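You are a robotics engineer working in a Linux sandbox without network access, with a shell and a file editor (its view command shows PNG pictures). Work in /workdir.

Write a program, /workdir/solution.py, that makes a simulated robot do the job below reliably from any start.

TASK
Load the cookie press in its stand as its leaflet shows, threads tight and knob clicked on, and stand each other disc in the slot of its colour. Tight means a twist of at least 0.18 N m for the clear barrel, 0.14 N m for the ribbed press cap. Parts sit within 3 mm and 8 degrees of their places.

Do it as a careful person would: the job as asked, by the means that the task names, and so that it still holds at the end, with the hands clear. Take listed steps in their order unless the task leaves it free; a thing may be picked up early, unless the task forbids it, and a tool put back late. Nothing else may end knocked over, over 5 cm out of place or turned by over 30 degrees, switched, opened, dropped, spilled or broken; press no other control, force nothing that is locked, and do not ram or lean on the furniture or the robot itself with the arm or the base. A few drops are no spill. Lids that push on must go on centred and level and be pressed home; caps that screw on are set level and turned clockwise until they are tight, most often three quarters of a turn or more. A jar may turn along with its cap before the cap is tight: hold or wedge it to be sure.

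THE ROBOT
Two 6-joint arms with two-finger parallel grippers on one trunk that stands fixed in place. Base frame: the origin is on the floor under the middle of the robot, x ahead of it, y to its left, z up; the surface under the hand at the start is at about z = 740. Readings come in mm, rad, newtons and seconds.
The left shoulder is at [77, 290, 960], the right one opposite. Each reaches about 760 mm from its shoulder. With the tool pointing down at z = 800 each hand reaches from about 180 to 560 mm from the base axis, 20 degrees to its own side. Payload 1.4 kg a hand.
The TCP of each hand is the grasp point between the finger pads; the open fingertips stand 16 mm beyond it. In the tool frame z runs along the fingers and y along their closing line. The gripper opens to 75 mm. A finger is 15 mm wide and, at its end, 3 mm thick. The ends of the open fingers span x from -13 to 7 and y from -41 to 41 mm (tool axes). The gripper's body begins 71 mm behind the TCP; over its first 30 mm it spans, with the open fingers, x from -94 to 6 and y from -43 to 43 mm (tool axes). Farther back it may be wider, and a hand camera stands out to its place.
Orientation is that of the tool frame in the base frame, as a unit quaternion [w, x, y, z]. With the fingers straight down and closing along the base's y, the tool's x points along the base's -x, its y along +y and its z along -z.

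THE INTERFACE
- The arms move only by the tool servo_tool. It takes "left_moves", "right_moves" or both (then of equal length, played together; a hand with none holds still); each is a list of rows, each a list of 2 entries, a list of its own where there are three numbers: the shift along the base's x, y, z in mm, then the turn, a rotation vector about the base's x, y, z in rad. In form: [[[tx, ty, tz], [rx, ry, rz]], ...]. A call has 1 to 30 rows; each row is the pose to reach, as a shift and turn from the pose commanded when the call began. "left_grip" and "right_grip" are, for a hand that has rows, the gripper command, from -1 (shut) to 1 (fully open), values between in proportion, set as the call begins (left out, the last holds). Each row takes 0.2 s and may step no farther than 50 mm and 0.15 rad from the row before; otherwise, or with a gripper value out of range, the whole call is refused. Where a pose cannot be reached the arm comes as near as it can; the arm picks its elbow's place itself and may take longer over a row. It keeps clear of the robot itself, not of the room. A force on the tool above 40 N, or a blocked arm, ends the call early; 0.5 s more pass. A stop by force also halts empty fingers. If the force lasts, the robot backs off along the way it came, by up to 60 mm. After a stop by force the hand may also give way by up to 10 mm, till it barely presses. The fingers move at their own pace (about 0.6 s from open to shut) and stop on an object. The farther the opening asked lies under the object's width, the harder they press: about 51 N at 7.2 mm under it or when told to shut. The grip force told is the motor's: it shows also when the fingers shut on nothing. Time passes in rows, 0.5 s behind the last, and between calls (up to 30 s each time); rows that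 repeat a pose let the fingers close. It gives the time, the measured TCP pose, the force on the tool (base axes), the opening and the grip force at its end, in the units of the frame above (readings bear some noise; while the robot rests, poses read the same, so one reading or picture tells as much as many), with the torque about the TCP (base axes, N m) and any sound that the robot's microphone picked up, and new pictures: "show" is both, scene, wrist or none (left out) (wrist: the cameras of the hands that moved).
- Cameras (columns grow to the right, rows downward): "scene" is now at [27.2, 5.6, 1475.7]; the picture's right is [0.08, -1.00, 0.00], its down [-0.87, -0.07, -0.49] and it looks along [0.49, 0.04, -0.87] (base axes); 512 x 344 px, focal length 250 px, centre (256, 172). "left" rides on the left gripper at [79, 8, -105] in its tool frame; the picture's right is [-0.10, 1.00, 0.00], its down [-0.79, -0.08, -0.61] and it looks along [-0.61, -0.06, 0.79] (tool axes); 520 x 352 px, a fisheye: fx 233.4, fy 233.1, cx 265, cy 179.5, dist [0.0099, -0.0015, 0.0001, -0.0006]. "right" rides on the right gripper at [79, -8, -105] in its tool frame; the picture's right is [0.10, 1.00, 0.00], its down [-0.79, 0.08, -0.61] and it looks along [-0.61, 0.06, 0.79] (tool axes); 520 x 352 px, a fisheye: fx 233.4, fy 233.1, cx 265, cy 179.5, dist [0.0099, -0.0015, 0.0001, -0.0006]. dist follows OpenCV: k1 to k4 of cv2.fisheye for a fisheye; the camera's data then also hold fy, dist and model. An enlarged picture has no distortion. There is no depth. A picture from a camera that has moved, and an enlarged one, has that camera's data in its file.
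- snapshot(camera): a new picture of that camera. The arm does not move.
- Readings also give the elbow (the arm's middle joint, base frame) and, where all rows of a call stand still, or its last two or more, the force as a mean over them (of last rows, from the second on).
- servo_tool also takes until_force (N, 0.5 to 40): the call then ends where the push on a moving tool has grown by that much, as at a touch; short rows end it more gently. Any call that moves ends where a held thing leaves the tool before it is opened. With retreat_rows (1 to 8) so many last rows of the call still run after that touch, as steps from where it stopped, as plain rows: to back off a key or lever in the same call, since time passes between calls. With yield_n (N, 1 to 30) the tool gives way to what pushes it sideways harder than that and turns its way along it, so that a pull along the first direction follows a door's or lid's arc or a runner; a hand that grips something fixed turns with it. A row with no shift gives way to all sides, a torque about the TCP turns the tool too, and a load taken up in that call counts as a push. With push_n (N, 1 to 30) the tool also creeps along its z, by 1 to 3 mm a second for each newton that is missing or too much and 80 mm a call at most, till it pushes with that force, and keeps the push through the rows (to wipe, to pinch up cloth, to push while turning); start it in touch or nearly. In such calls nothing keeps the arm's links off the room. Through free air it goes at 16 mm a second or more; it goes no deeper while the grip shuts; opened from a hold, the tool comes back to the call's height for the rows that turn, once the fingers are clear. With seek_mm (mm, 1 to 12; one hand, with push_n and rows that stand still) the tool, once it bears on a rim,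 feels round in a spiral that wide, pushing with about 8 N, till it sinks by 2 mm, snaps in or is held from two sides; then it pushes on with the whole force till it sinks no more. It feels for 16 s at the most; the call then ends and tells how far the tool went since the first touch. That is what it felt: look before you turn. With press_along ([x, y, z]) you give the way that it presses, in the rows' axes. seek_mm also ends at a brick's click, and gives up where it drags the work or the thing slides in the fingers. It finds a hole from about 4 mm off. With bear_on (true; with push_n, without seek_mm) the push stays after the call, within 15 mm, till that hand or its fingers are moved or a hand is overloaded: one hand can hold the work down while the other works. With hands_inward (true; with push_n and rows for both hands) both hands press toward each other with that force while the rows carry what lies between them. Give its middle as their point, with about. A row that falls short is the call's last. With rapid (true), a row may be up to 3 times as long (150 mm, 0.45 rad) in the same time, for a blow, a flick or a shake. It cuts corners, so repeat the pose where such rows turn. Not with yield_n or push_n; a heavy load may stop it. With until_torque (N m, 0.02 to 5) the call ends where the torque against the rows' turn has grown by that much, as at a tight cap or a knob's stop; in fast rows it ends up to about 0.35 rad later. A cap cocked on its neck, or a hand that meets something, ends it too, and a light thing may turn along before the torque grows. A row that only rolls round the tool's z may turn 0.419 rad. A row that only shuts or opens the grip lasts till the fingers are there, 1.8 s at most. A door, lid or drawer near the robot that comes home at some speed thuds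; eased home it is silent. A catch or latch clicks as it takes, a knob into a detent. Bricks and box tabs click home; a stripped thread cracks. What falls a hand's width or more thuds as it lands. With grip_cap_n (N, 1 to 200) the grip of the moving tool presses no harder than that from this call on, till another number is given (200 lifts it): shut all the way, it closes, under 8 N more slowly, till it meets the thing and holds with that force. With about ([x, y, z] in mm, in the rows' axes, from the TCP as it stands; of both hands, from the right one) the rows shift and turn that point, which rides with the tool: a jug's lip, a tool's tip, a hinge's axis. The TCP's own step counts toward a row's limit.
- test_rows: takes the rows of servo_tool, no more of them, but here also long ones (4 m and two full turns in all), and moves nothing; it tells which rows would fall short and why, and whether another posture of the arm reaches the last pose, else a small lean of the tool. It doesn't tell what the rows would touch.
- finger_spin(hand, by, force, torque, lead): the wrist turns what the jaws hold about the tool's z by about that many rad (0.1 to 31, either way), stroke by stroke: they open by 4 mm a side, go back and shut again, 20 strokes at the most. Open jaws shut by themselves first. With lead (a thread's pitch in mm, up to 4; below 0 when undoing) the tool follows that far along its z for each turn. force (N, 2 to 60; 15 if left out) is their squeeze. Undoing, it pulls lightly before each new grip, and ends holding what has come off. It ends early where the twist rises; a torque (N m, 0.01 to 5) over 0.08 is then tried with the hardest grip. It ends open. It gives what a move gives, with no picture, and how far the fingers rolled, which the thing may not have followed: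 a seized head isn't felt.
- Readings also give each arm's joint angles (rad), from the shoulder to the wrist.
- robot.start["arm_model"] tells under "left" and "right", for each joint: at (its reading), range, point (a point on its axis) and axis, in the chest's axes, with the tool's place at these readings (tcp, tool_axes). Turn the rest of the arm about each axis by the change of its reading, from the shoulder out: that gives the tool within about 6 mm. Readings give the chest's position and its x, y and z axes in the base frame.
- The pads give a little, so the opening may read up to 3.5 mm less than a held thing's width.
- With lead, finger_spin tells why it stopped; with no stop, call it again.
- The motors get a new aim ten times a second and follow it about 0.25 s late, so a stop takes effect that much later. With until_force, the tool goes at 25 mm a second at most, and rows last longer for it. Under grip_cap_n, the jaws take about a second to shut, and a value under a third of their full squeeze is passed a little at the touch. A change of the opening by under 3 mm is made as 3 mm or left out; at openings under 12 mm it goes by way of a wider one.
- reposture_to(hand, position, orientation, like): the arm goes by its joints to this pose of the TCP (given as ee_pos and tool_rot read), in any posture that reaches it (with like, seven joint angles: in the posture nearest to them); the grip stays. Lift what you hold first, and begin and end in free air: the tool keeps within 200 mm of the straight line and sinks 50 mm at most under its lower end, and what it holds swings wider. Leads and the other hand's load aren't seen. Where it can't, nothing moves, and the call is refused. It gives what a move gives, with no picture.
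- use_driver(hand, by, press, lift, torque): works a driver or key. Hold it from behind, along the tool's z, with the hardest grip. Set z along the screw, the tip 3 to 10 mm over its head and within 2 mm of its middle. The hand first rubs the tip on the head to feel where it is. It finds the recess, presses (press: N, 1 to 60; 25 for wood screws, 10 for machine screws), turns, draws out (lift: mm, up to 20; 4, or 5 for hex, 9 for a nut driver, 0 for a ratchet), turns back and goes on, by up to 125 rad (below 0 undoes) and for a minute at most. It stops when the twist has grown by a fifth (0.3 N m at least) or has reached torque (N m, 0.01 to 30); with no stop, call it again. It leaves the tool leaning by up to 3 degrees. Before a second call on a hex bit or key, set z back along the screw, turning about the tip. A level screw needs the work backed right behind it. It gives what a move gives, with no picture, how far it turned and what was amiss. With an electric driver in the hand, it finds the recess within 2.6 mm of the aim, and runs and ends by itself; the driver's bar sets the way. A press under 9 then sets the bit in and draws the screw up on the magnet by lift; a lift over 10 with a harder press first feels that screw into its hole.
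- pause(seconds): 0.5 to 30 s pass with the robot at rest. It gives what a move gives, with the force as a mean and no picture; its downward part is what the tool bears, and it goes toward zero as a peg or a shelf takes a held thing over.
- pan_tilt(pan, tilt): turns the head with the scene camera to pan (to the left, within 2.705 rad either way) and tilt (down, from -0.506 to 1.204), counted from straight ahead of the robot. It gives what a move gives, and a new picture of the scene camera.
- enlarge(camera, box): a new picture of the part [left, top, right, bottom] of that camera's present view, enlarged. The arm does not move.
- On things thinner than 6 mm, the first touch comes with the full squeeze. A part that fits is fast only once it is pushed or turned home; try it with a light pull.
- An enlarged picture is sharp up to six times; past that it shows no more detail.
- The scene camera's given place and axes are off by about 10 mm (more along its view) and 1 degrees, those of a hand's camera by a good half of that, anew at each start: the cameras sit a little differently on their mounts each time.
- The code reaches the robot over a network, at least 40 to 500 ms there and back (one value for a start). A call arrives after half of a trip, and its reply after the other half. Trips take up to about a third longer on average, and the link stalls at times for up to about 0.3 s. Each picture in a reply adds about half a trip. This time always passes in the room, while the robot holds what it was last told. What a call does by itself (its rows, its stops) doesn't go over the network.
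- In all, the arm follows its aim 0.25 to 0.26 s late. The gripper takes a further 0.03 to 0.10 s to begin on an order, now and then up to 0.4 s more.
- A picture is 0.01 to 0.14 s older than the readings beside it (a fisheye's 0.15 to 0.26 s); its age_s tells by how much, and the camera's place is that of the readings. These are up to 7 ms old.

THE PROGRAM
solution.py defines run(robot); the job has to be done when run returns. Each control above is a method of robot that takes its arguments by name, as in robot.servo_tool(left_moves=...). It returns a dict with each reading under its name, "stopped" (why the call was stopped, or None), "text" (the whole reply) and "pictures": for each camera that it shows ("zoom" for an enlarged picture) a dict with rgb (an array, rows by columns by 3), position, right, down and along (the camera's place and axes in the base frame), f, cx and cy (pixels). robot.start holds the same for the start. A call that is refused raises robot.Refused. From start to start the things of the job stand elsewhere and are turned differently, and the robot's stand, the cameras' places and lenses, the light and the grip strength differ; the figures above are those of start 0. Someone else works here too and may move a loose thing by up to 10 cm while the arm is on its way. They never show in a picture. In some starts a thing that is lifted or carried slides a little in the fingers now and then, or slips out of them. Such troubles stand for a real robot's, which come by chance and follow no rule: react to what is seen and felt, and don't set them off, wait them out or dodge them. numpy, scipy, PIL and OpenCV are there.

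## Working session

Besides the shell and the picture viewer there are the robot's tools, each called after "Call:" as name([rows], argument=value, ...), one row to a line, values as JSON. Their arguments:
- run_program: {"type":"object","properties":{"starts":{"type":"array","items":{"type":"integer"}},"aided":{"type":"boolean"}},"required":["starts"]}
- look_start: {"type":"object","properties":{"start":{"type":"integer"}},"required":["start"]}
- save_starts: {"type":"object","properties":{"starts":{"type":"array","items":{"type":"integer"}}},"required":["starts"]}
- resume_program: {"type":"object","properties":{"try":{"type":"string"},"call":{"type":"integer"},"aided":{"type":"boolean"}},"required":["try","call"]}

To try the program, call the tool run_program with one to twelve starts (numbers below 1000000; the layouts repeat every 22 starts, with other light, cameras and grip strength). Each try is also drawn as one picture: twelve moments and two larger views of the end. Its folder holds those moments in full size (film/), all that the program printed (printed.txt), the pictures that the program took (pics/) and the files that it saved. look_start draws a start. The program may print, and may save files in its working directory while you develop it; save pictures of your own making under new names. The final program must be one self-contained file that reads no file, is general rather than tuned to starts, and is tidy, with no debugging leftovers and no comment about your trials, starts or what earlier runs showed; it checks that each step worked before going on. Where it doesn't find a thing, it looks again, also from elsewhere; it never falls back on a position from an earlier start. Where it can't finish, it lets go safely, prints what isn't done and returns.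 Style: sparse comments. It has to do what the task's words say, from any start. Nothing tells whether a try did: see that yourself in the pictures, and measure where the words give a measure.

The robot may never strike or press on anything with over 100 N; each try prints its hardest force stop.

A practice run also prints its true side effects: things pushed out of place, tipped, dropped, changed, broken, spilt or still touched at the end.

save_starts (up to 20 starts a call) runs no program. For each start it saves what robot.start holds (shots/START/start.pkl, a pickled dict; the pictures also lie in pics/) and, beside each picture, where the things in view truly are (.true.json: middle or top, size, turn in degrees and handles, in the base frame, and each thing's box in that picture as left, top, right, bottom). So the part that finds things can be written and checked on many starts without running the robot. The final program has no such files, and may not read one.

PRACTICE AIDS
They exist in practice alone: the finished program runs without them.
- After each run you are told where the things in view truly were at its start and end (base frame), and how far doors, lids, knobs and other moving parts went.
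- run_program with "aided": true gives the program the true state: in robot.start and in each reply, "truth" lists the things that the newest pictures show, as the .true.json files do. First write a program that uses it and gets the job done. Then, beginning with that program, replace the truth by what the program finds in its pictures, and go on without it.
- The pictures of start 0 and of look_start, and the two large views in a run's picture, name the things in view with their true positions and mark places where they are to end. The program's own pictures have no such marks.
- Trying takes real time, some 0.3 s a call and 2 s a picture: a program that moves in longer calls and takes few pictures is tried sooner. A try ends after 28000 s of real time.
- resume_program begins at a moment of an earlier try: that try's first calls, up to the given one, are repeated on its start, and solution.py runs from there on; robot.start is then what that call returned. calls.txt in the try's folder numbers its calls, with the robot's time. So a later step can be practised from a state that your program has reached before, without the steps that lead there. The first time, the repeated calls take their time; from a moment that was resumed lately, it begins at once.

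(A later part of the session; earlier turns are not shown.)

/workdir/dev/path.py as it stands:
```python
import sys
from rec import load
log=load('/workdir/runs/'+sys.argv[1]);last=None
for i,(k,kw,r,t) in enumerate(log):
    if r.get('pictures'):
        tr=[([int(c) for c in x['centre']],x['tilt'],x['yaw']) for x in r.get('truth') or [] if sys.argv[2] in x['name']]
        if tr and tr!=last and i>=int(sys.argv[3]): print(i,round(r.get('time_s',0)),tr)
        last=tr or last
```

```bash
cd /workdir && sed -n 283,358p src/job.py; cat src/arm.py
```

```text
        arm, grip = option.arm, option.grip

        def tool():
            return part.T @ option.like @ grip.G

        def look(unsure):
            if unseen(arm, arm.tool(), part, self.world.screens(part)) < 0.6:
                self.see_part(arm, part, unsure)
            elif unsure > 3:
                with suppress(Trouble):
                    self.see_stand(arm, arm.wide())

        planned, rise = tool(), rise_over(part, part.T, tool())
        blind = unseen(arm, lifted(planned, rise), part, self.world.screens(part)) > 0.4
        if blind and self.world.loose(part) and not part.examined:
            self.examine(part)
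            return False
        self.travel(arm, lifted(planned, rise), opening_for(grip))
        if part.seat is not None:
            self.see_stand(arm, arm.close_up(self.around(part.seat)))
        elif part in self.world.pockets.values():
            self.see_spare(arm, part)
        else:
            look(3.5 if part.examined else 7.0)
        if np.linalg.norm(between(planned, tool()) * [1, 1, 1, 80, 80, 80]) > 16:
            return False
        grip.failures += part.astray
        thin = part.height < 5 and grip.kind == 'above' and part.seat is None
        if thin and part.T[2, 2]**2 > 0.99 and not self.world.on_rest(part):
            self.touch_down(arm, tool, apply(inv(grip.G), 1.5 * UP), look)
        else:
            self.must(arm.go(lifted(tool(), rise - 16), step=9, hold=1))
            arm.trim(PADS, apply(tool(), PADS), 2, 3)
            self.must(arm.go(tool(), step=7, hold=2))
            if thin:
                look(1.0)
            for again in range(4):
                if again and between(tool(), arm.tool())[2] > 9:
                    grip.failures += 1
                    raise Trouble(f'the hand does not get down to the {part.name}')
                if abs(between(tool(), arm.tool())[2]) > (0.9 if thin else 2):
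                    self.must(arm.go(lifted(tool(), 12), hold=1))
                    self.must(arm.go(tool(), step=5, hold=2))
            arm.relax()
            arm.trim(PADS, apply(tool(), PADS), 1.2, 4)
        self.note('at grasp', between(tool(), arm.tool()))
        arm.grip(0, grip_cap_n=part.force)
        self.note('gripped', arm.width, arm.reply[arm.side + '_grasp_force'], between(tool(), arm.tool()))
        if not grip.holds(arm.width):
            arm.grip(opening_for(grip), grip_cap_n=200)
            part.disowned = True
            if part in self.world.pockets.values():
                self.world.unseat(part)
            raise Trouble(f'the fingers missed the {part.name}')
        grip.failures = 0
        centre = pose(grip.G[:3, 3] * [0, 0, 1] if grip.kind != 'faces' else grip.G[:3, 3])
        wanted = inv(grip.G) @ centre
        off = between(wanted, inv(arm.tool()) @ part.T @ option.like @ centre) * [1, 0, 1, 0, 1, 0]
        arm.load, self.taken = (part, nudge(wanted, off) @ inv(centre)), option
        return True

    def lift(self, arm):
        part, H = arm.load
        rise = rise_over(part, arm.tool() @ H, arm.tool())
        if part.seat is not None:
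            rise = max(rise, seat_of(self.world, part)[1] + 10)
        self.world.unseat(part)
        self.belief.touched(arm.side)
        self.must(arm.go(lifted(arm.tool(), 8), lifted(arm.tool(), rise + 4), step=14))

    def let_go(self, arm, grip, rise, hold_still=False):
        part, H = arm.load
        part.T, part.examined, arm.load = arm.tool() @ H, False, None
        if not hold_still:
            self.must(arm.relax())
        self.must(arm.grip(opening_for(grip), grip_cap_n=200))
from shape import *

TABLE = 740.0
# for each joint: its range, how it yields to a load, how its friction holds it back, and its play
LOW = np.array([-2.3, -1.45, -1.5, -3.05, -1.48, -2.03])
HIGH = np.array([2.3, 2.0, 1.42, -0.06, 1.48, 2.03])
SAG = np.array([0.0, 0.0003, 0.002, 0.009, 0.009, 0.0])
STIFFNESS = np.array([80.0, 80, 80, 10, 10, 10])
DRAG = np.array([0, 1.5, 0, 0, 0, 0]) / 1000
PRESLIDE = np.array([6.0, 4, 4, 5, 4, 6]) / 1000
PLAY = np.array([1.5, 3.0, 3.0, 6.0, 4.0, 4.0]) / 1000
PLAY_SPAN = np.array([0.05, 0.35, 0.35, 0.3, 0.15, 0.1])
JOLT = np.array([1.5, 1.5, 1.5, 3.5, 3.5, 4.0]) / 1000
BACKLASH = 0.0023
WRIST_BEARS = 1.7


class Trouble(Exception):
    """A step didn't come out as it should."""


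def gravity(side, q):
    T, points, axes = fk(side, q)
    masses = [(1.0, (points[1] + points[2]) / 2, 2), (0.9, (points[2] + points[3]) / 2, 3), (0.4, points[3], 4),
              (0.35, points[4], 5), (0.75, points[4] + 70 * T[:3, 2], 6)]
    lever = np.array([sum(m * (c - points[j]) for m, c, k in masses if j < k) for j in range(6)])
    return 9.81e-3 * (np.cross(UP, lever) * axes).sum(1)


def jacobian(side, q):
    T, points, axes = fk(side, q)
    return np.vstack([np.cross(axes, T[:3, 3] - points).T, axes.T])


def pressing(side, q, force):
    """The lead of the joints that presses the tool down; what the wrist can't bear becomes a push outward."""
    J = jacobian(side, q)[:3] / 1000
    down, outward = -force * J[2], np.array([np.cos(q[0]), np.sin(q[0]), 0]) @ J
    excess = max(down[3] - WRIST_BEARS, 0)
    return (down + excess * outward / max(-outward[3], 0.1)) / STIFFNESS


def lifted(T, h):
    return pose(h * UP) @ T


def blend(A, B, t):
    return nudge(A, t * between(A, B))


class Belief:
    """Kalman filter over the errors of both arms and of the head camera, and over the stand's place."""
    ARM = {'left': 0, 'right': 18}
    HEAD, STAND = slice(36, 42), slice(42, 48)

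    def __init__(self):
        arm = np.r_[np.radians([1.2, 0.8, 1.2, 2.5, 2.5, 2.5]), PLAY, 1, 1, 1, np.radians([0.4] * 3)]
        self.x = np.zeros(48)
        self.P = np.diag(np.r_[arm, arm, 10, 10, 14, np.radians([1.2] * 3), np.zeros(6)]**2)
        self.stand0 = None

    def stand(self, x=None):
        return nudge(self.stand0, (self.x if x is None else x)[self.STAND])

    def reset_stand(self, T):
        self.stand0 = T
        self.x[self.STAND] = 0
        self.P[self.STAND] = self.P[:, self.STAND] = 0
        self.P[self.STAND, self.STAND] = spread(30, 0.5, 0.05, 10)

    def loosen_stand(self, mm, degrees):
        self.P[self.STAND, self.STAND] += spread(mm, 0, 0, degrees)

    def travelled(self, side, dq):
        """Play in the joints is forgotten as they move."""
        i = self.ARM[side] + np.arange(6, 12)
        keep = np.exp(-np.abs(dq) / PLAY_SPAN)
        self.x[i] *= keep
        self.P[i] *= keep[:, None]
        self.P[:, i] *= keep
        self.P[i, i] += (1 - keep**2) * PLAY**2

    def touched(self, side):
        """A contact may push the joints through their play."""
        i = self.ARM[side] + np.arange(6, 12)
        self.P[i, i] += JOLT**2

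    def sight(self, camera, place, own):
        """Prepares a sighting of a part at place(x), unsure by own. Gives its covariance and the update."""
        x0 = np.r_[self.x, np.zeros(6)]
        P = np.zeros((54, 54))
        P[:48, :48], P[48:, 48:] = self.P, own
        now = camera(x0)

        def linear(x):
            def seen(y):
                return now @ inv(camera(y)) @ nudge(place(y), y[48:])
            T = seen(x)
            return T, np.array([between(T, seen(x + d)) for d in 1e-4 * np.eye(54)]).T * 1e4

        H0 = linear(x0)[1]
        ray = np.r_[(place(x0) - now)[:3, 3], 0, 0, 0]
        floor = spread(0.1, 0.1, 0.08, 0.05) + np.outer(ray, ray) * (1.5e-5 * np.linalg.norm(ray))**2
        S0 = H0 @ P @ H0.T + floor

        def update(fix):
            x = x0
            for _ in range(3):
                T, H = linear(x)
                S = H @ P @ H.T + floor
                K = P @ H.T @ np.linalg.inv(S)
                x = x0 + K @ (between(T, fix.T) + H @ (x - x0))
            gained = np.linalg.inv(fix.cov) - np.linalg.inv(S0)
            after = P - K @ (S - np.linalg.inv(np.linalg.inv(S) + gained)) @ K.T
            self.x, self.P = x[:48], (after + after.T)[:48, :48] / 2
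            return nudge(place(x), x[48:])
        return S0, update


class Arm:
    """One arm, moved and read in true coordinates."""

    def __init__(self, robot, side, belief):
        self.robot, self.side, self.belief = robot, side, belief
        self.sign = 1 if side == 'left' else -1
        self.aside = np.array([self.sign * 1.2, -0.25, 0.3, -0.12, 0, 0])
        self.q = self.command = None
        self.trail = [0.0]
        self.take(robot.start)
        self.lens = View(robot.start['pictures'][side])
        self.mount = inv(self.read) @ self.lens.T
        self.lag = np.array([1, -1])[:, None] * np.array([7, 4, 10, 9, 7, 6]) / 1000
        self.way = np.zeros(6)
        self.load = self.palette = None
        self.parked = False

    def take(self, reply):
        w, *xyz = reply[self.side + '_tool_rot']
        self.read = pose(reply[self.side + '_ee_pos'], Rotation.from_quat([*xyz, w]).as_matrix())
        a = np.delete(reply[self.side + '_joint angles'], 2) - np.pi / 2 * np.array([0, 0, 1, 1, 1, 0])
        q = a * [-self.sign, 1, 1, 1, self.sign, self.sign]
        J = jacobian(self.side, q)[:3]
        q = q + J.T @ np.linalg.solve(J @ J.T + 200**2 * np.eye(3), self.read[:3, 3] - fk(self.side, q)[0][:3, 3])
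        if self.q is not None:
            motor, q[0] = q[0], self.q[0]
            for back in self.trail:
                q[0] = np.clip(q[0], motor + back - BACKLASH, motor + back + BACKLASH)
            self.trail = [0.0]
            self.belief.travelled(self.side, q - self.q)
        self.q, self.width, self.reply = q, reply[self.side + '_width'], reply
        self.bend = SAG * gravity(self.side, q)
        return reply

    def errors(self, x=None):
        e = (self.belief.x if x is None else x)[Belief.ARM[self.side]:][:18]
        return e[:6] + e[6:12], pose(e[12:15], rot(e[15:]))

    def tool(self, x=None):
        offset, end = self.errors(x)
        return fk(self.side, self.q + self.bend + offset)[0] @ end

    def camera(self, x=None):
        return self.tool(x) @ self.mount

    def tool_at(self, q, rough=False):
        offset, end = self.errors()
        return fk(self.side, q + (self.bend if rough else SAG * gravity(self.side, q)) + offset)[0] @ end

    def joints(self, T, rough=False):
        """Joint readings that put the tool truly at T, and the reach left over in mm."""
        offset, end = self.errors()
        q, spare = ik(self.side, T @ inv(end), 2.0)
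        return q - offset - (self.bend if rough else SAG * gravity(self.side, q - offset)), spare

    def to_read(self, direction):
        return fk(self.side, self.q)[0][:3, :3] @ self.tool()[:3, :3].T @ direction

    def sync(self):
        """Makes the commanded pose known again."""
        T = fk(self.side, self.q)[0]
        x, y, z, w = Rotation.from_matrix(T[:3, :3]).as_quat()
        like = np.insert(self.q * [-self.sign, 1, 1, 1, self.sign, self.sign]
                         + np.pi / 2 * np.array([0, 0, 1, 1, 1, 0]), 2, 0)
        try:
            self.take(self.robot.reposture_to(hand=self.side, position=T[:3, 3].tolist(),
                                              orientation=[float(a) for a in (w, x, y, z)], like=like.tolist()))
        except self.robot.Refused:
            pass
        self.command = T

    def aim(self):
        if self.command is None:
            self.sync()
        return self.command

    def send(self, poses, grip=None, **options):
        chain = [self.aim()]
        for T in poses:
            step = between(chain[-1], T)
            n = int(max(np.linalg.norm(step[:3]) / 48, np.linalg.norm(step[3:]) / 0.145)) + 1
            chain += [blend(chain[-1], T, k / n) for k in range(1, n + 1)]
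        if grip is not None:
            options[self.side + '_grip'] = float(np.clip(grip / 37.5 - 1, -1, 1))
        for i in range(1, len(chain), 30):
            rows = [between(chain[i - 1], T).reshape(2, 3).tolist() for T in chain[i:i + 30]]
            reply = self.take(self.robot.servo_tool(**{self.side + '_moves': rows}, **options))
            if reply['stopped'] or 'out of reach' in reply['text']:
                self.command = None
                return reply
        self.command = chain[-1]
        return reply

    def band(self, q):
        """How far each joint's command must lead it, up or down, before it slides."""
        return self.lag + np.array([[1], [-1]]) * DRAG * np.abs(gravity(self.side, q))

    def follow(self, path, hold=0, free=True, press=0.0, insist=False, **options):
        """Runs through joint readings, one a row, leading each joint by the lag that its friction causes."""
        lead, last, origin, poses = ik(self.side, self.aim())[0] - self.q, self.q, self.q, []
        if np.abs(lead).max() > 0.15:
            lead = np.zeros(6)
        for q, force in zip(path, np.broadcast_to(press, len(path))):
            high, low = self.band(q)
            change = (q - last) * (high - low) / PRESLIDE
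            if insist:
                high, low = np.maximum(high, lead), np.minimum(low, lead)
            lead = np.clip(lead + change, low, high)
            self.way = np.clip(self.way + (q - last) / 0.006, -1, 1)
            poses.append(fk(self.side, np.clip(q + lead + pressing(self.side, q, force), LOW - 0.02, HIGH + 0.02))[0])
            last = q
        self.trail = [q[0] - last[0] for q in path[-30:]]
        reply = self.send(poses + poses[-1:] * hold, **options)
        if free and hold and not np.any(press) and self.command is not None:
            for j in np.flatnonzero((np.abs(self.q - origin) > 0.008) & (np.abs(self.way) > 0.99)):
                self.lag[int(self.way[j] < 0), j] += 0.35 * np.clip(last[j] - self.q[j], -0.01, 0.01)
            self.lag[0] = np.maximum(self.lag[0], self.lag[1] + 0.002)
        return reply

    def relax(self):
        """Takes the strain off the joints, so that they don't creep on."""
        return self.send([fk(self.side, self.q + self.lag.mean(0))[0]])

    def straight(self, goals, step):
        """Joint readings along straight lines through true poses."""
        path, last = [], self.tool()
        for T in goals:
            d = between(last, T)
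            n = int(max(np.linalg.norm(d[:3]) / step, np.linalg.norm(d[3:]) / 0.06)) + 1
            path += [self.joints(blend(last, T, k / n))[0] for k in range(1, n + 1)]
            last = T
        return path

    def go(self, *goals, step=12.0, **options):
        self.aim()
        return self.follow(self.straight(goals, step), **options)

    def swing(self, stops, **options):
        """Through joint readings by the joints, easing in and out."""
        self.aim()
        fine = [self.q]
        for q in stops:
            fine += list(np.linspace(fine[-1], q, 21)[1:])
        poses = [fk(self.side, q)[0] for q in fine]
        steps = np.array([between(a, b) for a, b in zip(poses, poses[1:])])
        cost = np.r_[0, np.cumsum(np.maximum(np.linalg.norm(steps[:, :3], axis=1) / 40,
                                             np.linalg.norm(steps[:, 3:], axis=1) / 0.13) + 1e-6)]
        n = int(cost[-1]) + 2
        ease = np.minimum(np.minimum(np.arange(n) + 1, n - np.arange(n)) / 2, 1)
        at = np.cumsum(ease) / ease.sum() * cost[-1]
        return self.follow(np.array([np.interp(at, cost, a) for a in np.array(fine).T]).T, **options)

    def dipped(self, point, z):
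        """The joint readings at which the shoulder alone has brought a point of the tool to height z."""
        q = self.q.copy()
        for _ in range(3):
            p = apply(self.tool_at(q), point)
            _, places, axes = fk(self.side, q)
            q[1] += (z - p[2]) / np.cross(axes[1], p - places[1])[2]
        return q

    def poised(self, T, h):
        """The pose from which the shoulder alone lowers the tool by h, to T."""
        q = self.joints(T)[0]
        q[1] += h / jacobian(self.side, q)[2, 1]
        return self.tool_at(q)

    def trim(self, point, goal, within, tries, dipping=False):
        """Brings a point of the tool over the goal, or onto the arc that dips to it, by the joints that stick least."""
        for left in range(tries, -1, -1):
            q = self.dipped(point, goal[2]) if dipping else self.q
            p = apply(self.tool_at(q), point)
            d = (goal - p)[:2]
            if np.linalg.norm(d) <= within or not left:
                return np.linalg.norm(d)
            _, places, axes = fk(self.side, q)
            dq = np.zeros(6)
            dq[[0, 3]] = np.linalg.lstsq(np.cross(axes, p - places)[[0, 3], :2].T, d, rcond=0.1)[0]
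            self.follow([self.q + dq], hold=1, free=False, insist=True)

    def dip(self, point, z):
        """Lowers by the shoulder alone, whose arc stays true however it sticks and slips."""
        q = self.dipped(point, z)
        rows = int(abs(q[1] - self.q[1]) / 0.007) + 2
        return self.follow(np.linspace(self.q, q, rows)[1:], hold=2, free=False, insist=True)

    def grip(self, width, **options):
        return self.send([self.aim()], grip=width, **options)

    def view(self, picture):
        return View(picture, self.camera())

    def wide(self):
        return self.view(self.robot.snapshot(camera=self.side)['pictures'][self.side])

    def close_up(self, points):
        """An enlarged picture that holds these points of the base frame."""
        self.lens.T = self.camera()
        uv = self.lens.px(np.atleast_2d(points))
        half = np.clip(np.ptp(uv, axis=0).max() / 2 + 10, 45, 140)
        middle = np.clip((uv.min(0) + uv.max(0)) / 2, half, [self.lens.w - half, self.lens.h - half])
        box = np.r_[middle - half, middle + half].round().tolist()
        return self.view(self.robot.enlarge(camera=self.side, box=box)['pictures']['zoom'])

    def blocks(self):
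        return placed(self.tool(), finger_blocks(self.width))

    def find_fingers(self):
        """Finds the fingers in the hand's own picture, which tells where its camera truly sits."""
        shape, tool = finger_shape(self.width), self.tool()
        view = self.close_up(apply(tool, [[0, -62, -25], [0, 62, -25], [0, 0, 42]]))
        starts = [s for depth in range(-40, 41, 4)
                  for s in slide(shape, view, pose(depth * view.T[:3, 2]) @ tool, 24, keep=1)]
        fixes = [refine(shape, [view], T, spread(8, 8, 0.6, 0.6), reaches=(3, 2, 1, 0.6, 0.4, 0.4), guess=tool)
                 for _, T in sorted(starts, key=lambda s: -s[0])[:5]]
        best = max(fixes, key=lambda f: f.count)
        if best.support > 0.7:
            self.mount = inv(best.T) @ view.T
        return best.support > 0.7


def search(shape, view, T, prior, blocks=(), radius=None, others=(), plain=False, rough=False):
    """Fits a part that may be some way off its expected pose T, or off one of the others."""
    radius = radius or float(np.clip(3 * np.sqrt(np.linalg.eigvalsh(prior[:3, :3])[-1]), 7, 60))
    ray = view.rays([view.w / 2, view.h / 2])
    deep = np.sqrt(ray @ prior[:3, :3] @ ray)
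    starts = sorted((s for S in (T, *others) for k in ((0, -1.3, 1.3) if deep > 1.5 else (0,))
                     for s in slide(shape, view, pose(k * deep * ray) @ S, radius, blocks, 2, plain)), key=lambda s: -s[0])
    reaches = [r for r in (6, 4, 2.5) if r < radius / 3] + ([3, 2.5] if rough else [1.8, 1.8, 1.2, 0.8, 0.5, 0.5])
    fixes = [refine(shape, [view], S, prior, blocks, reaches, T, plain)
             for score, S in starts[:4] if score > 0.7 * starts[0][0]]
    return max(fixes, key=lambda f: f.count, default=Fix(T, prior))


def swivelled(T, about, degrees):
    return [pose(about, rz(np.radians(a))) @ pose(-about) @ T for a in degrees]
```

```bash
cd /workdir && . dev/env && grep -n "def ring_shape" -A16 src/shape.py; grep -n "def disc_shape" -A8 src/shape.py; grep -n "class View" -A32 src/cam.py; cat runs/045_start204/pics/105_zoom.json; python3 dev/path.py 044_start137 tree 40; python3 dev/path.py 044_start137 ring 30;  python3 dev/path.py 041_start115 tree 40; python3 dev/path.py 041_start115 ring 30; cat dev/devjob.py | head -90
```

```text
56:def ring_shape(flats=56.5, h=21., bore=24.6, ledge=6.5, hole=19.4):
57-    s = Shape()
58-    box_sides(s, hexagon(flats, 0), 0, h, RED, 8, weight=1.0)
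59-    u = spokes(48)
60-    s.crease(circle(bore, h, ANY), -u, UP, BRIGHT, 1.0)
61-    s.crease(circle(hole, 0, ANY), -u, -UP, BRIGHT, 1.0)
62-    s.fixed.append(circle(hole, ledge, ANY, 24, weight=0.3))
63-    a = spokes(12, np.pi / 6)
64-    outer = np.where(np.arange(12) % 2, flats / 2, flats / np.sqrt(3))[:, None] * a * 0.985
65-    inner = a * (bore + 1.2)
66-    s.solids = [prism([outer[i - 1], outer[i], inner[i], inner[i - 1]], 0.3, h - 0.3) for i in range(12)]
67-    return s
68-
69-
70-def disc_shape(colour, r=24., h=3., c=0.6):
71-    s = Shape()
72-    s.rim(r - c, h, colour, (1, 1), weight=0.4)
70:def disc_shape(colour, r=24., h=3., c=0.6):
71-    s = Shape()
72-    s.rim(r - c, h, colour, (1, 1), weight=0.4)
73-    s.rim(r, h - c, colour, (1, 0), (1, 1), weight=0)
74-    s.rim(r, c, colour, (1, 0), (1, -1), weight=0)
75-    s.rim(r - c, 0, colour, (1, -1), (0, -1), weight=0)
76-    s.solids = [drum(r - 1.2, 0.4, h - 0.4)]
77-    return s
78-
6:class View:
7-    """A picture with its lens; T is the camera's pose in whatever frame the caller works in."""
8-
9-    def __init__(self, pic, T=None):
10-        self.rgb = np.asarray(pic['rgb'])
11-        self.f, self.fy = pic['f'], pic.get('fy', pic['f'])
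12-        self.c = np.array([pic['cx'], pic['cy']]) - 0.5
13-        self.k = pic['dist'] if pic.get('model') == 'fisheye' else None
14-        u, _, vt = np.linalg.svd(np.array([pic['right'], pic['down'], pic['along']]).T)
15-        self.T = pose(pic['position'], u @ vt) if T is None else T
16-        self.h, self.w = self.rgb.shape[:2]
17-
18-    def reduced(self, k):
19-        small = copy(self)
20-        small.rgb, small.blurred = cv2.resize(self.rgb, None, fx=k, fy=k, interpolation=cv2.INTER_AREA), {}
21-        small.f, small.fy, small.c, (small.h, small.w) = k * self.f, k * self.fy, k * (self.c + 0.5) - 0.5, small.rgb.shape[:2]
22-        return small
23-
24-    def lens(self, P):
25-        x, y, z = P[..., 0], P[..., 1], P[..., 2]
26-        if self.k is None:
27-            s = 1 / np.maximum(z, 1.0)
28-        else:
29-            r = np.hypot(x, y) + 1e-9
30-            t = np.arctan2(r, z)
31-            s = t * (1 + np.polyval([*self.k[::-1], 0], t * t)) / r
32-        return np.stack([self.f * s * x, self.fy * s * y], -1) + self.c
33-
34-    def px(self, P):
35-        return self.lens(apply(inv(self.T), P))
36-
37-    def rays(self, uv):
38-        m = (np.asarray(uv, float) - self.c) / [self.f, self.fy]
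{"position": [388.2, 28.3, 892.8], "right": [0.7837, 0.6203, 0.0306], "down": [0.29, -0.4094, 0.865], "along": [0.5491, -0.6691, -0.5007], "f": 648.4, "cx": 319.9, "cy": 582.6, "age_s": 0.235}53 0 [([375, 59, 784], 0, -114.0)]
30 0 [([384, 38, 788], 0, -91.0)]
38 0 [([382, 37, 772], 0, -91.0)]
77 0 [([384, 37, 813], 0, -99.0)]
79 0 [([384, 37, 792], 1, -99.0)]
86 0 [([384, 37, 791], 1, -100.0)]
93 0 [([378, 28, 784], 15, -105.0)]
32 0 [([365, 54, 780], 0, -91.0)]
52 0 [([385, 36, 816], 0, -91.0)]
54 0 [([383, 37, 788], 0, -91.0)]
66 0 [([381, 36, 778], 10, -90.0)]
79 0 [([380, 34, 779], 7, -91.0)]
86 0 [([380, 34, 779], 5, -91.0)]
93 0 [([374, 26, 780], 14, -93.0)]
import sys;sys.path[:0]=['/workdir/src','/workdir/dev']
from job import *
from rec import Rec
from bundle import crop
import pickle,glob,os,time,traceback
from PIL import Image
def fmt(w):
    if isinstance(w,np.ndarray) and w.shape==(6,): return '[%.1f %.1f %.1f|%.1f %.1f %.1f]'%(*w[:3],*np.degrees(w[3:]))
    if isinstance(w,np.ndarray): return str(w.round(1).tolist())
    if isinstance(w,(float,np.floating)): return '%.2f'%w
    return str(w)[:330]
SKIP={'either_way','results','claims','rests','lag','radius','height','robot','belief','world','survey','arms','parts','shape','grips','points','body','planes','cover','likes','stand_shape','holder_shape','sheets','load','reply','lens','log','k','force','stand_points','lodgers','pockets','taken','flip'}
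class Dev(Job):
    def __init__(s,robot):
        super().__init__(robot);s.log=open('notes.txt','w');s.k=0;os.makedirs('fits',exist_ok=True)
    def note(s,*w,fix=None,shape=None,view=None,blocks=(),was=None,prior=None,arm=None):
        t=f'{s.robot.n:3d} {s.robot.time:5.0f} '+' '.join(map(fmt,w))
        if fix is not None:
            t+=f' sup {fix.support:.2f}/{fix.count} '+fmt(between(was,fix.T));s.k+=1
            Image.fromarray(crop(view,shape,fix.T,blocks)).save(f'fits/{s.robot.n:03d}_{s.k}_{w[0].replace(" ","_")}.jpg',quality=88)
            with open('fits.pkl','ab') as f: pickle.dump((s.robot.n,w[0],{k:v for k,v in view.__dict__.items() if k!='blurred'},fix.T,was,blocks,dict(prior=prior,cov=fix.cov,support=fix.support,x=s.belief.x.copy(),arm=arm and {k:np.copy(getattr(arm,k)) for k in('side','q','way','bend','mount','width','command')})),f)
        print(t,file=s.log,flush=True)
    def objects(s): return [s,s.belief,s.world,s.survey,*s.arms,*s.world.parts.values()]
    def save(s,label):
        st=[{k:v for k,v in o.__dict__.items() if k not in SKIP} for o in s.objects()]
        loads=[a.load and (a.load[0].name,a.load[1],a.load[0].grips.index(s.taken.grip),s.taken.like) for a in s.arms]
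        pickle.dump((st,loads,s.robot.n,[{k:p.name for k,p in d.items()} for d in (s.world.lodgers,s.world.pockets)]),open(f'state_{s.robot.n:03d}_{s.robot.time:.1f}.pkl','wb'));s.note('== save',label)
    def restore(s,f):
        data,loads,n,lodgers=pickle.load(open(f,'rb'))
        for o,d in zip(s.objects(),data): o.__dict__.update({k:v for k,v in d.items() if k not in SKIP})
        if getattr(s.survey,'rest',None) is not None and s.world.rest is None: s.world.rest=s.survey.rest
        for a,l in zip(s.arms,loads):
            a.load=l and (s.world.parts[l[0]],l[1])
            if l: s.taken=Option(0,a,a.load[0].grips[l[2]],l[3])
        s.world.lodgers,s.world.pockets=({k:s.world.parts[p] for k,p in d.items()} for d in lodgers)
        s.robot.n=n;s.note('restored',f)
def make(robot,cls=None,state=None):
    """A job for a fresh start, or for a resumed one."""
    r=Rec(robot);t=robot.start['time_s']
    if t==0: return (cls or Dev)(r),False
    st=os.getcwd().split('start')[-1]
    fs=[f for f in glob.glob(f'/workdir/runs/*_start{st}/state_*.pkl') if -.1<t-float(f[:-4].split('_')[-1])<25]
    now=robot.start
    fs=[f for f in sorted(fs,key=lambda f:(float(f[:-4].split('_')[-1]),f)) if np.abs(pickle.load(open(f,'rb'))[0][4]['read'][:3,3]-now['left_ee_pos']).max()<3]
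    first=[d for d in sorted(glob.glob(f'/workdir/runs/*_start{st}/log.pkl')) if os.path.getsize(d)>1e5 and pickle.load(open(d,'rb'))[2]['time_s']==0][-1]
    r.start=pickle.load(open(first,'rb'))[2]
    j=(cls or Dev)(r);j.restore(state or fs[-1])
    for a in j.arms: a.take(now)
    return j,True
def offline(run,n=None):
    """The job as saved in a run, at the last save up to call n."""
    from rec import load
    d=glob.glob('/workdir/runs/'+run)[-1];log=load(d)
    class R: start=log[0][2];n=0;time=0
    cwd=os.getcwd();os.makedirs('/tmp/off',exist_ok=True);os.chdir('/tmp/off');j=Dev(R)
    j.restore([f for f in sorted(glob.glob(d+'/state_*')) if n is None or int(f.split('_')[-2])<=n][-1]);os.chdir(cwd)
    return j,log
```

```bash
cd /workdir && cat src/survey.py
```

```text
from world import *
from scipy.optimize import linear_sum_assignment

# ranges of: warmth (0 grey, 1 as the table), pinkness, and brightness against the table
TONES = {
    'table': ((0.72, 1.45), (-0.16, 0.2), (-0.7, 0.35)),
    'slate': ((-0.7, 0.25), (-0.25, 0.3), (-2.5, -0.05)),
    'black': ((-0.7, 0.6), (-0.3, 0.4), (-3.5, -0.25)),
    'white': ((-0.5, 0.35), (-0.2, 0.2), (0.22, 1.2)),
    'paper': ((-0.5, 0.25), (-0.14, 0.18), (0.05, 1.2)),
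    'milky': ((-0.5, 0.5), (-0.2, 0.2), (-0.15, 0.4)),
    'dough': ((0.45, 1.45), (-0.7, -0.27), (-0.3, 0.9)),
    'grey': ((-0.5, 0.65), (-0.25, 0.3), (-2.0, 1.2)),
    'red': ((0.5, 4), (0.62, 5), (-2.5, 0.3)),
    'green': ((-2, 0.5), (-5, -0.9), (-1, 0.9)),
    'pink': ((-0.6, 0.7), (0.4, 1.8), (-0.5, 0.7)),
    'blue': ((-6, -0.9), (-1.2, 0.8), (-1, 0.8)),
    'yellow': ((1.2, 4), (-2.2, -0.45), (-0.5, 0.9)),
    'orange': ((1.45, 4), (-0.3, 0.85), (-0.6, 0.6)),
}


def chroma(rgb):
    l = np.log(rgb + 8.0)
    return np.stack([l[..., 0] - l[..., 1], l[..., 2] - l[..., 1], l[..., 1]], -1)


def inside(view, uv):
    return (uv > 1).all(-1) & (uv < [view.w - 2, view.h - 2]).all(-1)


class Palette:
    """Tells colours apart against those of the table and of white things, as one camera shows them."""

    def __init__(self, view, other=None):
        uv = view.px(lattice((250, -350, TABLE), (900, 350, TABLE), 6))
        seen = chroma(sample(smooth(view, 0.8), uv[inside(view, uv)]))
        self.table = np.median(seen[seen[:, 0] - seen[:, 1] > 0.4], 0)
        pale = seen[(seen[:, 2] > self.table[2] + 0.2) & (seen[:, 1] > self.table[1] + 0.15)]
        self.grey = np.median(pale, 0) if len(pale) > 20 else self.table + [-0.22, 0.27, 0.43]
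        if other is not None:
            self.grey = self.table + other.grey - other.table

    def tones(self, rgb):
        c = chroma(rgb) - [*self.grey[:2], self.table[2]]
        a, b = (self.table - self.grey)[:2] / np.sum((self.table - self.grey)[:2]**2)
        return c @ np.array([[a, -b, 0], [b, a, 0], [0, 0, 1]])

    def share(self, tones, name):
        low, high = np.array(TONES[name]).T
        return np.clip(np.minimum(tones - low, high - tones) / (0.2, 0.1, 0.16) + 0.5, 0, 1).prod(-1).astype(np.float32)


def cylinder(r, z0, z1):
    return np.vstack([spokes(20) * r + z * UP for z in (z0, z1)])


def paint(view, T, pieces, corner=(0, 0), size=None):
    """The pixels that convex pieces at T cover."""
    mask = np.zeros(size or (view.h, view.w), np.uint8)
    for piece in pieces:
        uv = ((view.px(apply(T, piece)) - corner) * 8).clip(-3e4, 3e4).astype(np.int32)
        cv2.fillConvexPoly(mask, cv2.convexHull(uv), 255, cv2.LINE_AA, 3)
    return mask.astype(np.float32) / 255


def grown(mask, pixels):
    return cv2.dilate(mask, cv2.getStructuringElement(cv2.MORPH_ELLIPSE, (2 * int(pixels) + 1,) * 2))


class Sheet:
    """One picture of the table, and what has been explained in it."""

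    def __init__(self, view, palette):
        self.view, self.palette = view, palette
        self.tones = palette.tones(smooth(view, 0.6))
        self.wood = palette.share(self.tones, 'table')
        self.taken = np.zeros_like(self.wood)

    def scale(self, p):
        return self.view.f / np.linalg.norm(p - self.view.T[:3, 3])

    def claim(self, T, pieces, margin=2):
        self.taken = np.maximum(self.taken, grown(paint(self.view, T, pieces), margin * self.scale(T[:3, 3])))

    def oddness(self, T, pieces):
        """Where pieces of one colour lie in the picture, and how unlike that colour each pixel is."""
        area = paint(self.view, T, pieces)
        usual = np.median(self.tones[area > 0.5], axis=0) if area.max() > 0.5 else 0
        return area, np.clip(np.linalg.norm((self.tones - usual) / (0.7, 0.45, 0.4), axis=-1) * 2 - 1.5, 0, 1).astype(np.float32)

    def spot(self, tone, pieces, rests, allowed, on_wood=True, stand=None):
        """Places where pieces in one of their resting poses cover a patch of the tone, with a score for each."""
        view, found = self.view, []
        share = self.palette.share(self.tones, tone)
        if stand is not None:
            area, odd = self.oddness(stand, [STAND])
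            share = np.where(area > 0.1, odd * (1 - self.wood) if tone in ('black', 'milky', 'grey') else share, share)
        share = share * (1 - self.taken)
        ground = (self.wood if on_wood else 1 - share) * (1 - self.taken) + 0.6 * self.taken - share
        points = np.vstack(pieces)
        middle = (points.min(0) + points.max(0)) / 2
        size = np.ptp(points, axis=0).max()
        gap = np.ones((1 + 2 * int(size * self.scale([450, 0, TABLE]) / 45),) * 2)
        patches = cv2.morphologyEx((share > 0.5).astype(np.uint8), cv2.MORPH_CLOSE, gap)
        _, _, stats, centres = cv2.connectedComponentsWithStats(patches)
        for box, uv in zip(stats[1:], centres[1:]):
            k = self.scale(view.hit(uv, TABLE))
            if box[4] < 0.02 * (size * k)**2 or not allowed(view.hit(uv, TABLE), max(box[2:4]) / k / 2):
                continue
            for rest in rests:
                anchor = apply(rest, middle)
                T, reach = pose(view.hit(uv, anchor[2]) - anchor) @ rest, max(box[2:4]) // 2 + 3
                for _ in range(3):
                    at = view.px(apply(T, middle))
                    half = int(min(np.abs(view.px(apply(T, points)) - at).max() + 9 * k + 2, 400))
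                    corner = at.round() - half
                    body = paint(view, T, pieces, corner, (2 * half + 1,) * 2)
                    band = grown(body, max(6 * k, 2)) - grown(body, 1)
                    crop = [cv2.getRectSubPix(cv2.copyMakeBorder(m, 1, 1, 1, 1, cv2.BORDER_CONSTANT, value=0),
                                              (2 * (half + reach) + 1,) * 2, tuple(at.round() + 1))
                            for m in (share + 0.5 * self.taken, ground)]
                    score = sum(w * cv2.matchTemplate(c, m / (m.sum() + 1e-6), cv2.TM_CCORR)
                                for w, c, m in zip((0.65, 0.35), crop, (body, band)))
                    _, best, _, step = cv2.minMaxLoc(score)
                    T = pose(view.hit(at + step - reach, anchor[2]) - anchor) @ rest
                    if best < 0.25 or np.abs(np.array(step) - reach).max() < 3:
                        break
                    reach = reach // 3 + 2
                if allowed(apply(T, middle), 0):
                    found.append((best, T, view))
        return found


def turned(rest, step, span=360):
    return [pose(TABLE * UP, rz(np.radians(a))) @ rest for a in range(0, span, step)]


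LEAFLET = np.array([[0, -210, 0], [0, 210, 0], [152, 210, 260], [152, -210, 260]], float)
HOLDER = box((-72, 72), (-32, 32), (0, 18))
STAND = box((-140, 140), (-48, 48), (0, DECK))
RING_WALL = [np.vstack([hexagon(flats, z)[[i - 1, i]] for flats in (56.5, 42) for z in (0, 21)]) for i in range(6)]

# for each part: its tone, the pieces that show it, and the ways it can rest on the table
LOOKS = {
    'press cap': ('red', [cylinder(29, 0, 16)], turned(pose(), 360)),
    'nozzle ring': ('red', RING_WALL, turned(pose(), 15, 60)),
    'tree disc': ('green', [cylinder(24, 0, 3)], turned(pose(18 * UP), 360)),
    'palm knob': ('black', [cylinder(19, 14, 25), cylinder(11.6, 0, 14)], turned(pose(), 360)),
    'dough log': ('dough', [cylinder(19, 0, 50)], turned(pose(), 360)),
    'clear barrel': ('milky', [cylinder(24, 0, 95)], turned(pose(24 * UP, ry(np.pi / 2)), 12, 180) + turned(pose(), 360)),
    'piston': ('white', [cylinder(20, 0, 6.6)], turned(pose(), 360)),
    **{name: (tone, [cylinder(24, 0, 3)], []) for name, tone in zip(SPARES, ('yellow', 'pink', 'blue', 'orange'))},
}


def leaflet_shape():
    s = Shape()
    a, b, c, d = LEAFLET
    s.fixed = [line(a, b, [-1, 0, -1], COOL, 40), line(c, d, [1, 0, 1], BRIGHT, 10, 0.2)]
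    for foot, top, k in ((a, d, -1), (b, c, 1)):
        knee = 0.7 * foot + 0.3 * top
        s.fixed += [line(foot, knee, [0, k, 0], COOL, 12), line(knee, top, [0, k, 0], BRIGHT, 8, 0.3)]
    return s


def holder_shape():
    s = Shape()
    box_sides(s, rectangle(72, 32), 0, 18, BLUE, 14, weight=0.7)
    s.solids = [prism(rectangle(71, 31), 0.4, 17.6)]
    s.fixed = [outline(rectangle(2.6, 23, (x, 0)) + 18 * UP, DARK, 5, 0.5)[np.r_[2, 5:10, 12, 15:20]] for x in POCKETS]
    return s


FINE = (6, 4, 2.5, 1.5, 1, 0.6)


def best_of(found, shape, prior, keep=4, reaches=(6, 4, 2.5, 2, 1.5), trust=0.4, leaning=False):
    """Fits the likeliest places to the edges in the picture; gives the score and the pose of the best."""
    results, free = [], np.array([1, 1, leaning, leaning, leaning, 1])
    for score, T, view in sorted(found, key=lambda f: -f[0])[:keep]:
        if score > 0.35:
            fix = refine(shape, [view], T, prior, reaches=reaches)
            results.append((score + trust * fix.support, nudge(T, between(T, fix.T) * free * (fix.support > 0.3))))
    return max(results, key=lambda r: r[0], default=(0.0, None))


HUES = {name: spokes(1, np.radians(angle))[0, :2] for name, angle in zip(SPARES, (-25, 70, 180, 12))}


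def hue_of(palette, view, points, weaker=65):
    """The strongest colour among these points, as warmth and pinkness."""
    uv = view.px(points)
    ok = inside(view, uv)
    if ok.sum() < 0.5 * len(uv):
        return np.zeros(2)
    tones = palette.tones(sample(smooth(view, 0.6), uv[ok]))[:, :2]
    strength = np.linalg.norm(tones, axis=1)
    return tones[strength >= np.percentile(strength, weaker)].mean(0)


def pair_up(names, hues):
    """Which of the hues belongs to each of the named discs."""
    wanted, hues = np.array([HUES[n] for n in names]), np.array(hues)
    rows, columns = linear_sum_assignment(-wanted @ (hues / np.maximum(np.linalg.norm(hues, axis=1, keepdims=True), 0.5)).T)
    return {names[r]: c for r, c in zip(rows, columns)}


def rim_hue(palette, view, T):
    """The colour of the near rim of a disc that stands at T, low enough to have its stand behind it."""
    eye = apply(inv(T), view.T[:3, 3]) * [1, 1, 0]
    rim = spokes(90) * 23
    rim = rim[(np.abs(rim @ T[2, :3] + 2) < 7) & (rim @ np.cross(T[2, :3], UP) * (eye @ np.cross(T[2, :3], UP)) > 0)]
    return hue_of(palette, view, apply(T, np.vstack([rim + z * UP for z in np.arange(-2.5, 6, 0.5)])), 85)


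def tone_share(palette, view, points, blocks, tone):
    """How many of those of the points that are in sight show the tone."""
    uv = view.px(points[~hidden(points, view.T[:3, 3], blocks)])
    uv = uv[inside(view, uv)]
    return palette.share(palette.tones(sample(smooth(view, 0.8), uv)), tone).mean() if len(uv) > 3 else np.nan


def suits(name, hue):
    return hue @ HUES[name] > max(0.75 * np.linalg.norm(hue), 0.4)


def in_area(p, margin):
    return 150 - margin < p[0] < 850 + margin and -560 - margin < p[1] < 560 + margin


class Survey:
    """Reads the head camera's pictures into the world."""

    def __init__(self, robot, world):
        self.robot, self.world, self.belief = robot, world, world.belief
        self.stand_shape, self.holder_shape = stand_shape(), holder_shape()
        self.pictures = self.sheets = self.claims = self.palette = self.bystanders = None

    def shoot(self, pan):
        wide = self.robot.pan_tilt(pan=pan, tilt=1.03)['pictures']['scene']
        view = View(wide)
        self.pictures = [wide]
        for sides in ((-60, 480), (-480, 60)):
            uv = view.px(box((180, 780), sides, (TABLE, TABLE + 30)))
            low, high = np.maximum(uv.min(0), 0), np.minimum(uv.max(0), [view.w, view.h])
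            self.pictures.append(self.robot.enlarge(camera='scene', box=np.r_[low, high].round().tolist())['pictures']['zoom'])

    def camera(self, x=None):
        return nudge(View(self.pictures[0]).T, (self.belief.x if x is None else x)[Belief.HEAD])

    def read(self, *held):
        views = [View(p, self.camera()) for p in self.pictures]
        self.palette = self.palette or Palette(views[0])
        self.sheets, self.claims = [Sheet(v, self.palette) for v in views], []
        self.find_leaflet()
        self.find_table()
        if not self.find_stand():
            return False
        self.find_holder()
        parts = [p for p in map(self.world.parts.get, LOOKS) if p not in held]
        self.fill_pockets([p for p in parts if not p.astray], self.hue_at)
        for part in sorted(parts, key=lambda p: p.astray):
            if part not in self.world.pockets.values():
                self.find_part(part)
        self.fill_pockets([p for p in parts if p.T is None and not p.disowned], self.hue_at)
        self.find_clutter()
        return True

    def claim(self, T, pieces, margin=2, owner=None):
        self.claims.append((T, pieces, margin, owner))
        for sheet in self.sheets:
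            sheet.claim(T, pieces, margin)

    def close_up(self, points):
        uv = self.sheets[0].view.px(points)
        half = np.maximum(np.ptp(uv, axis=0).max() / 2 + 8, 30) * np.array([1.5, 1])
        middle = np.clip((uv.min(0) + uv.max(0)) / 2, half, self.pictures[0]['rgb'].shape[1::-1] - half)
        reply = self.robot.enlarge(camera='scene', box=np.r_[middle - half, middle + half].round().tolist())
        return View(reply['pictures']['zoom'], self.camera())

    def spots(self, tone, pieces, rests):
        return [f for sheet in self.sheets[1:] for f in sheet.spot(tone, pieces, rests, self.on_table)]

    def on_table(self, p, margin):
        return in_area(p, margin) and cv2.pointPolygonTest(self.world.table, tuple(p[:2]), True) > -margin - 5

    def find_leaflet(self):
        rests = [pose(TABLE * UP, rz(a)) for a in np.arange(-0.3, 0.31, 0.1)]
        found = self.sheets[0].spot('paper', [LEAFLET], rests, lambda p, m: 400 < p[0] < 1500 and abs(p[1]) < 700, False)
        score, T = best_of(found, leaflet_shape(), spread(25, 2, 1.5, 8), reaches=(60, 40, 25, 14, 9, 6))
        if score > 0.6:
            board = np.array([(-6 + 152 * a, y, 262 * a) for a in np.linspace(0, 1, 22) for y in np.linspace(-215, 215, 30)])
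            self.world.fixtures['leaflet'] = apply(T, board)
            self.claim(T, [LEAFLET], 5, 'leaflet')

    def find_table(self):
        sheet = self.sheets[0]
        wood = (sheet.wood > 0.5) & (sheet.tones[..., 2] > -0.28)
        wood = cv2.morphologyEx(wood.astype(np.uint8), cv2.MORPH_OPEN, np.ones((3, 3)))
        _, labels = cv2.connectedComponents(wood)
        uv = sheet.view.px(lattice((280, -300, TABLE), (600, 300, TABLE), 20)).astype(int)
        hits = np.bincount(labels[uv[:, 1], uv[:, 0]], minlength=labels.max() + 1)
        P = sheet.view.hit(np.argwhere((hits[labels] > 4) & (labels > 0))[:, ::-1], TABLE)
        self.world.table = cv2.convexHull(P[(P[:, 0] < 1100) & (np.abs(P[:, 1]) < 900), :2].astype(np.float32))

    def find_stand(self):
        wide = self.sheets[0]
        found = sorted(wide.spot('slate', [STAND], turned(pose(), 10, 180), self.on_table), key=lambda f: -f[0])[:2]
        views = [s.view for s in self.sheets[1:]]
        placed_parts = [s for p in self.world.parts.values() if p.seat is not None for s in placed(p.T, [p.planes])]
        unsure = spread(15, 20, 1, 6) if self.belief.stand0 is None else spread(8, 2, 0.3, 6)
        fixes = [refine(self.stand_shape, views, T @ pose(R=rz(a)), unsure, placed_parts, (9, 9, 6, 4, 2.5, 2, 1.5))
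                 for score, T, _ in found if score > 0.45 for a in (0, np.pi)]
        best = max(fixes, key=lambda f: f.count, default=None)
        if best is None or best.support < 0.3:
            return False
        if self.belief.stand0 is None or np.linalg.norm(between(self.belief.stand(), best.T) * [1, 1, 0, 0, 0, 150]) > 9:
            self.belief.reset_stand(level(best.T))
            prior, update = self.belief.sight(self.camera, self.belief.stand, np.zeros((6, 6)))
            update(refine(self.stand_shape, views, best.T, prior, placed_parts, (2.5, 2, 1.5), self.belief.stand()))
            for sheet in self.sheets:
                sheet.view.T = self.camera()
        stand = self.belief.stand()
        self.world.settle()
        for part in self.world.parts.values():
            if part.seat is not None:
                self.claim(part.T, [part.body], 3, part.name)
        self.claim(stand, [cylinder(38, 0, 30) + SOCKET * [1, 1, 0]], 3)
        for sheet in self.sheets:
            sheet.claim(stand, [STAND], 3)
        if not self.world.slots:
            hues = [max((hue_of(self.palette, v, apply(stand, spokes(16) * 8 + [x, -36, DECK])) for v in views),
                        key=np.linalg.norm) for x in SLOTS]
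            self.world.slots = pair_up(list(HUES), hues)
        return True

    def find_holder(self):
        world = self.world
        score, T = best_of(self.spots('white', [HOLDER], turned(pose(), 10, 180)), self.holder_shape, spread(5, 1, 0.3, 6))
        if score > 0.65 and world.holder is None:
            world.holder = level(T)
        elif score > 0.65:
            T = level(T if T[:3, 0] @ world.holder[:3, 0] > 0 else T @ pose(R=rz(np.pi)))
            x, y, _, _, _, turn = np.abs(between(pose(), inv(world.holder) @ T))
            if (x > 45 or y > 12 or turn > 0.12) and (np.hypot(x, y) < 120 or score > 0.85):
                world.holder = T
        if world.holder is not None:
            self.claim(world.holder, [HOLDER, box((-57, 57), (-22, 22), (18, 53))], 6, 'holder')

    def hue_at(self, T):
        face = np.vstack([spokes(24) * r + 1.5 * UP for r in (15, 20, 23)])
        return max((hue_of(self.palette, s.view, apply(T, face[face[:, 0] < -4])) for s in self.sheets[1:]), key=np.linalg.norm)

    def fill_pockets(self, parts, hue_at):
        """Looks for the loose discs among these parts in the holder's free pockets."""
        world = self.world
        lost = [p.name for p in parts if p.name in HUES and world.loose(p) and world.holder is not None]
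        free = [k for k in range(4) if k not in world.pockets and lost]
        hues = [hue_at(world.holder @ pocket(k)) for k in free]
        for name, i in pair_up(lost, hues).items() if lost else ():
            if suits(name, hues[i]):
                world.pockets[free[i]] = world.parts[name]
        world.settle()

    def find_part(self, part):
        tone, pieces, rests = LOOKS[part.name]
        if part.seat is None and part.astray:
            self.seek(part, [s.view for s in self.sheets], self.close_up, self.palette)
        elif part.seat is None:
            score, T = best_of(self.spots(tone, pieces, rests), part.shape, spread(5, 1, 0.3, 6))
            part.found_at(T if score > 0.6 else None)
        if part.T is not None:
            self.claim(part.T, pieces + [cylinder(7, 0, part.height)], 3, part.name)

    def stray_spots(self, part, view, palette, leans, step, allowed):
        """Rough places for a part at these leans, on whatever may bear it."""
        tone, pieces, _ = LOOKS[part.name]
        if part.name == 'piston':
            tone, pieces = 'grey', pieces + [cylinder(6, 7, 67)]
        sheet = Sheet(view.reduced(min(1.5 * (view.T[2, 3] - TABLE) / view.f, 1)), palette)
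        for T, claimed, margin, owner in self.claims:
            if owner != part.name and not (owner == 'holder' and part.name in HUES and part.disowned):
                sheet.claim(T, claimed, margin)
        rests = [pose((TABLE + z) * UP) @ part.resting(lean, yaw) for z in (0, 20) for lean in leans
                 for yaw in range(0, 360 if lean % 180 else 1 + 59 * (len(part.likes) == 6), step)]
        found = []
        for score, T, _ in sheet.spot(tone, pieces, rests, allowed, False, self.belief.stand()):
            low, centre = apply(T, part.body)[:, 2].min(), part.centre(T)
            under = [self.world.ground(centre[None], margin)[0] for margin in (-6, 6)]
            if under[0] - 5 < low < under[1] + 5:
                sight = centre - view.T[:3, 3]
                found.append((score, pose((under[int(low > TABLE + 5)] - low) / sight[2] * sight) @ T, view))
        return found

    def stray_poses(self, part, view, palette, centre):
        """The poses, each with a score, in which a close picture may show a part near this point."""
        def near(p, margin):
            return np.linalg.norm(p - centre) < 70 + margin

        found, results = self.stray_spots(part, view, palette, part.rests, 15, near), []
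        for rest in {tuple(f[1][2, 2:].round(1)) for f in found}:
            alike = [f for f in found if tuple(f[1][2, 2:].round(1)) == rest]
            results.append(best_of(alike, part.shape, spread(5, 2, 3, 8), 6, FINE, 0.8))
        if max((r[0] for r in results), default=0) < 1.25:
            found = self.stray_spots(part, view, palette, range(20, 91 if part.either_way else 170, 20), 24, near)
            score, T = best_of(found, part.shape, spread(5, 3, 10, 10), 12, FINE, 0.8, True)
            results.append((score - 0.12, T))
        return [r for r in results if r[1] is not None]

    def seek(self, part, views, close_up, palette):
        """Looks closely for a part that may lie any way up."""
        rough = [f for view in views for f in self.stray_spots(part, view, palette, part.rests, 30, self.on_table)
                 if f[0] > 0.42 and not self.stood_there(part.centre(f[1]))]
        results = []
        for _ in range(4):
            if rough and max((r[0] for r in results), default=0) < 1.25:
                T = max(rough, key=lambda f: f[0])[1]
                rough = [f for f in rough if np.linalg.norm(part.centre(f[1]) - part.centre(T)) > 45]
                results += self.stray_poses(part, close_up(apply(T, part.body)), palette, part.centre(T))
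        score, T = max(results, key=lambda r: r[0], default=(0, None))
        part.results = results
        needed = {'clear barrel': 0.8, 'dough log': 0.95}.get(part.name, 1.0) - 0.08 * min(part.hunts, 2)
        part.found_at(T if score > needed else None)
        part.rivals = [S for s, S in results if s > max(score - 0.22, 0.5) and S is not T
                       and np.linalg.norm(part.centre(S) - part.centre(T)) < 45]

    def stood_there(self, p):
        """Whether something that is no part of the job was seen at this point when all parts were accounted for."""
        return self.bystanders is not None and sample(self.bystanders[1], self.bystanders[0].px(p[None])).item() > 0.6

    def find_clutter(self):
        """Whatever else stands on the table, as high as its outline in the picture allows."""
        low = []
        self.world.track_rest()
        if self.world.rest is not None:
            self.claim(self.world.rest, [cylinder(30, 0, 18)], 4)
            low.append(apply(self.world.rest, np.vstack([shell(30, 0, 3), shell(12, 3, 15)])))
        coaster = [cylinder(34, 0, 4)]
        for score, T, _ in self.spots('white', coaster, turned(pose(), 360)):
            if score > 0.65:
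                self.claim(T, coaster, 4)
                low.append(apply(T, shell(34, 0, 4)))
        sheet = self.sheets[0]
        other = cv2.blur(((sheet.wood < 0.3) & (sheet.taken < 0.3)).astype(np.float32), (2, 2))
        if self.bystanders is None and all(p.T is not None for p in self.world.parts.values()):
            leaflet = sum(paint(sheet.view, T, pieces) for T, pieces, _, owner in self.claims if owner == 'leaflet')
            self.bystanders = sheet.view, cv2.erode(other, np.ones((3, 3))) + leaflet
        ground = lattice((210, -600, TABLE), (900, 700, TABLE), 9)
        ground = ground[[cv2.pointPolygonTest(self.world.table, tuple(p[:2]), True) > 14 for p in ground]]
        columns = ground[:, None] + np.arange(1, 150, 9)[:, None] * UP
        filled = np.cumprod(sample(other, sheet.view.px(columns))[..., 0] > 0.6, axis=1).astype(bool)
        self.world.fixtures['clutter'] = np.vstack([columns[filled]] + low)


def thread_scores(view, T):
    """How well the barrel's end at the origin of T shows a thread that starts 1.5 or 3 mm in, for each angle of that start."""
    eye = apply(inv(T), view.T[:3, 3])
    a, z = np.arctan2(eye[1], eye[0]) + np.radians(np.arange(-50, 51, 2)), np.arange(-6, 18, 0.1)[:, None]
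    wall = np.stack(np.broadcast_arrays(24 * np.cos(a), 24 * np.sin(a), z), -1)
    strip = sample(smooth(view, 1.0, True), view.px(apply(T, wall)))
    step = np.median(np.linalg.norm(strip[6:106] - strip[:100], axis=2), axis=1)
    rim = np.argmax(step > 0.5 * step.max())
    rim += step[rim:rim + 6].argmax() + 3
    blue = strip[..., 2]
    lines = np.tanh((blue - np.maximum(np.roll(blue, 13, 0), np.roll(blue, -13, 0))) / 12)
    helix = rim + ((a / (2 * np.pi) - np.arange(60)[:, None] / 60) % 1 * 30).round().astype(int)
    return [np.max([(lines[helix + k, np.arange(len(a))] + lines[helix + k + 30, np.arange(len(a))]).mean(1)
                    for k in (gap - 3, gap, gap + 3)], axis=0) for gap in (15, 30)]


def uprightness(part, foot_view, top_view):
    """Above zero if the barrel's ends are as its pose has them: the thread starts farther from the rim at the top."""
    right = wrong = 0
    for T in swivelled(part.T, part.centre(), range(-4, 5)):
        foot = thread_scores(foot_view, T)
        top = np.roll(np.flip(thread_scores(top_view, T @ part.flip), 1), 1, 1)
        right, wrong = max(right, (foot[0] + top[1]).max()), max(wrong, (foot[1] + top[0]).max())
    return right - wrong
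```

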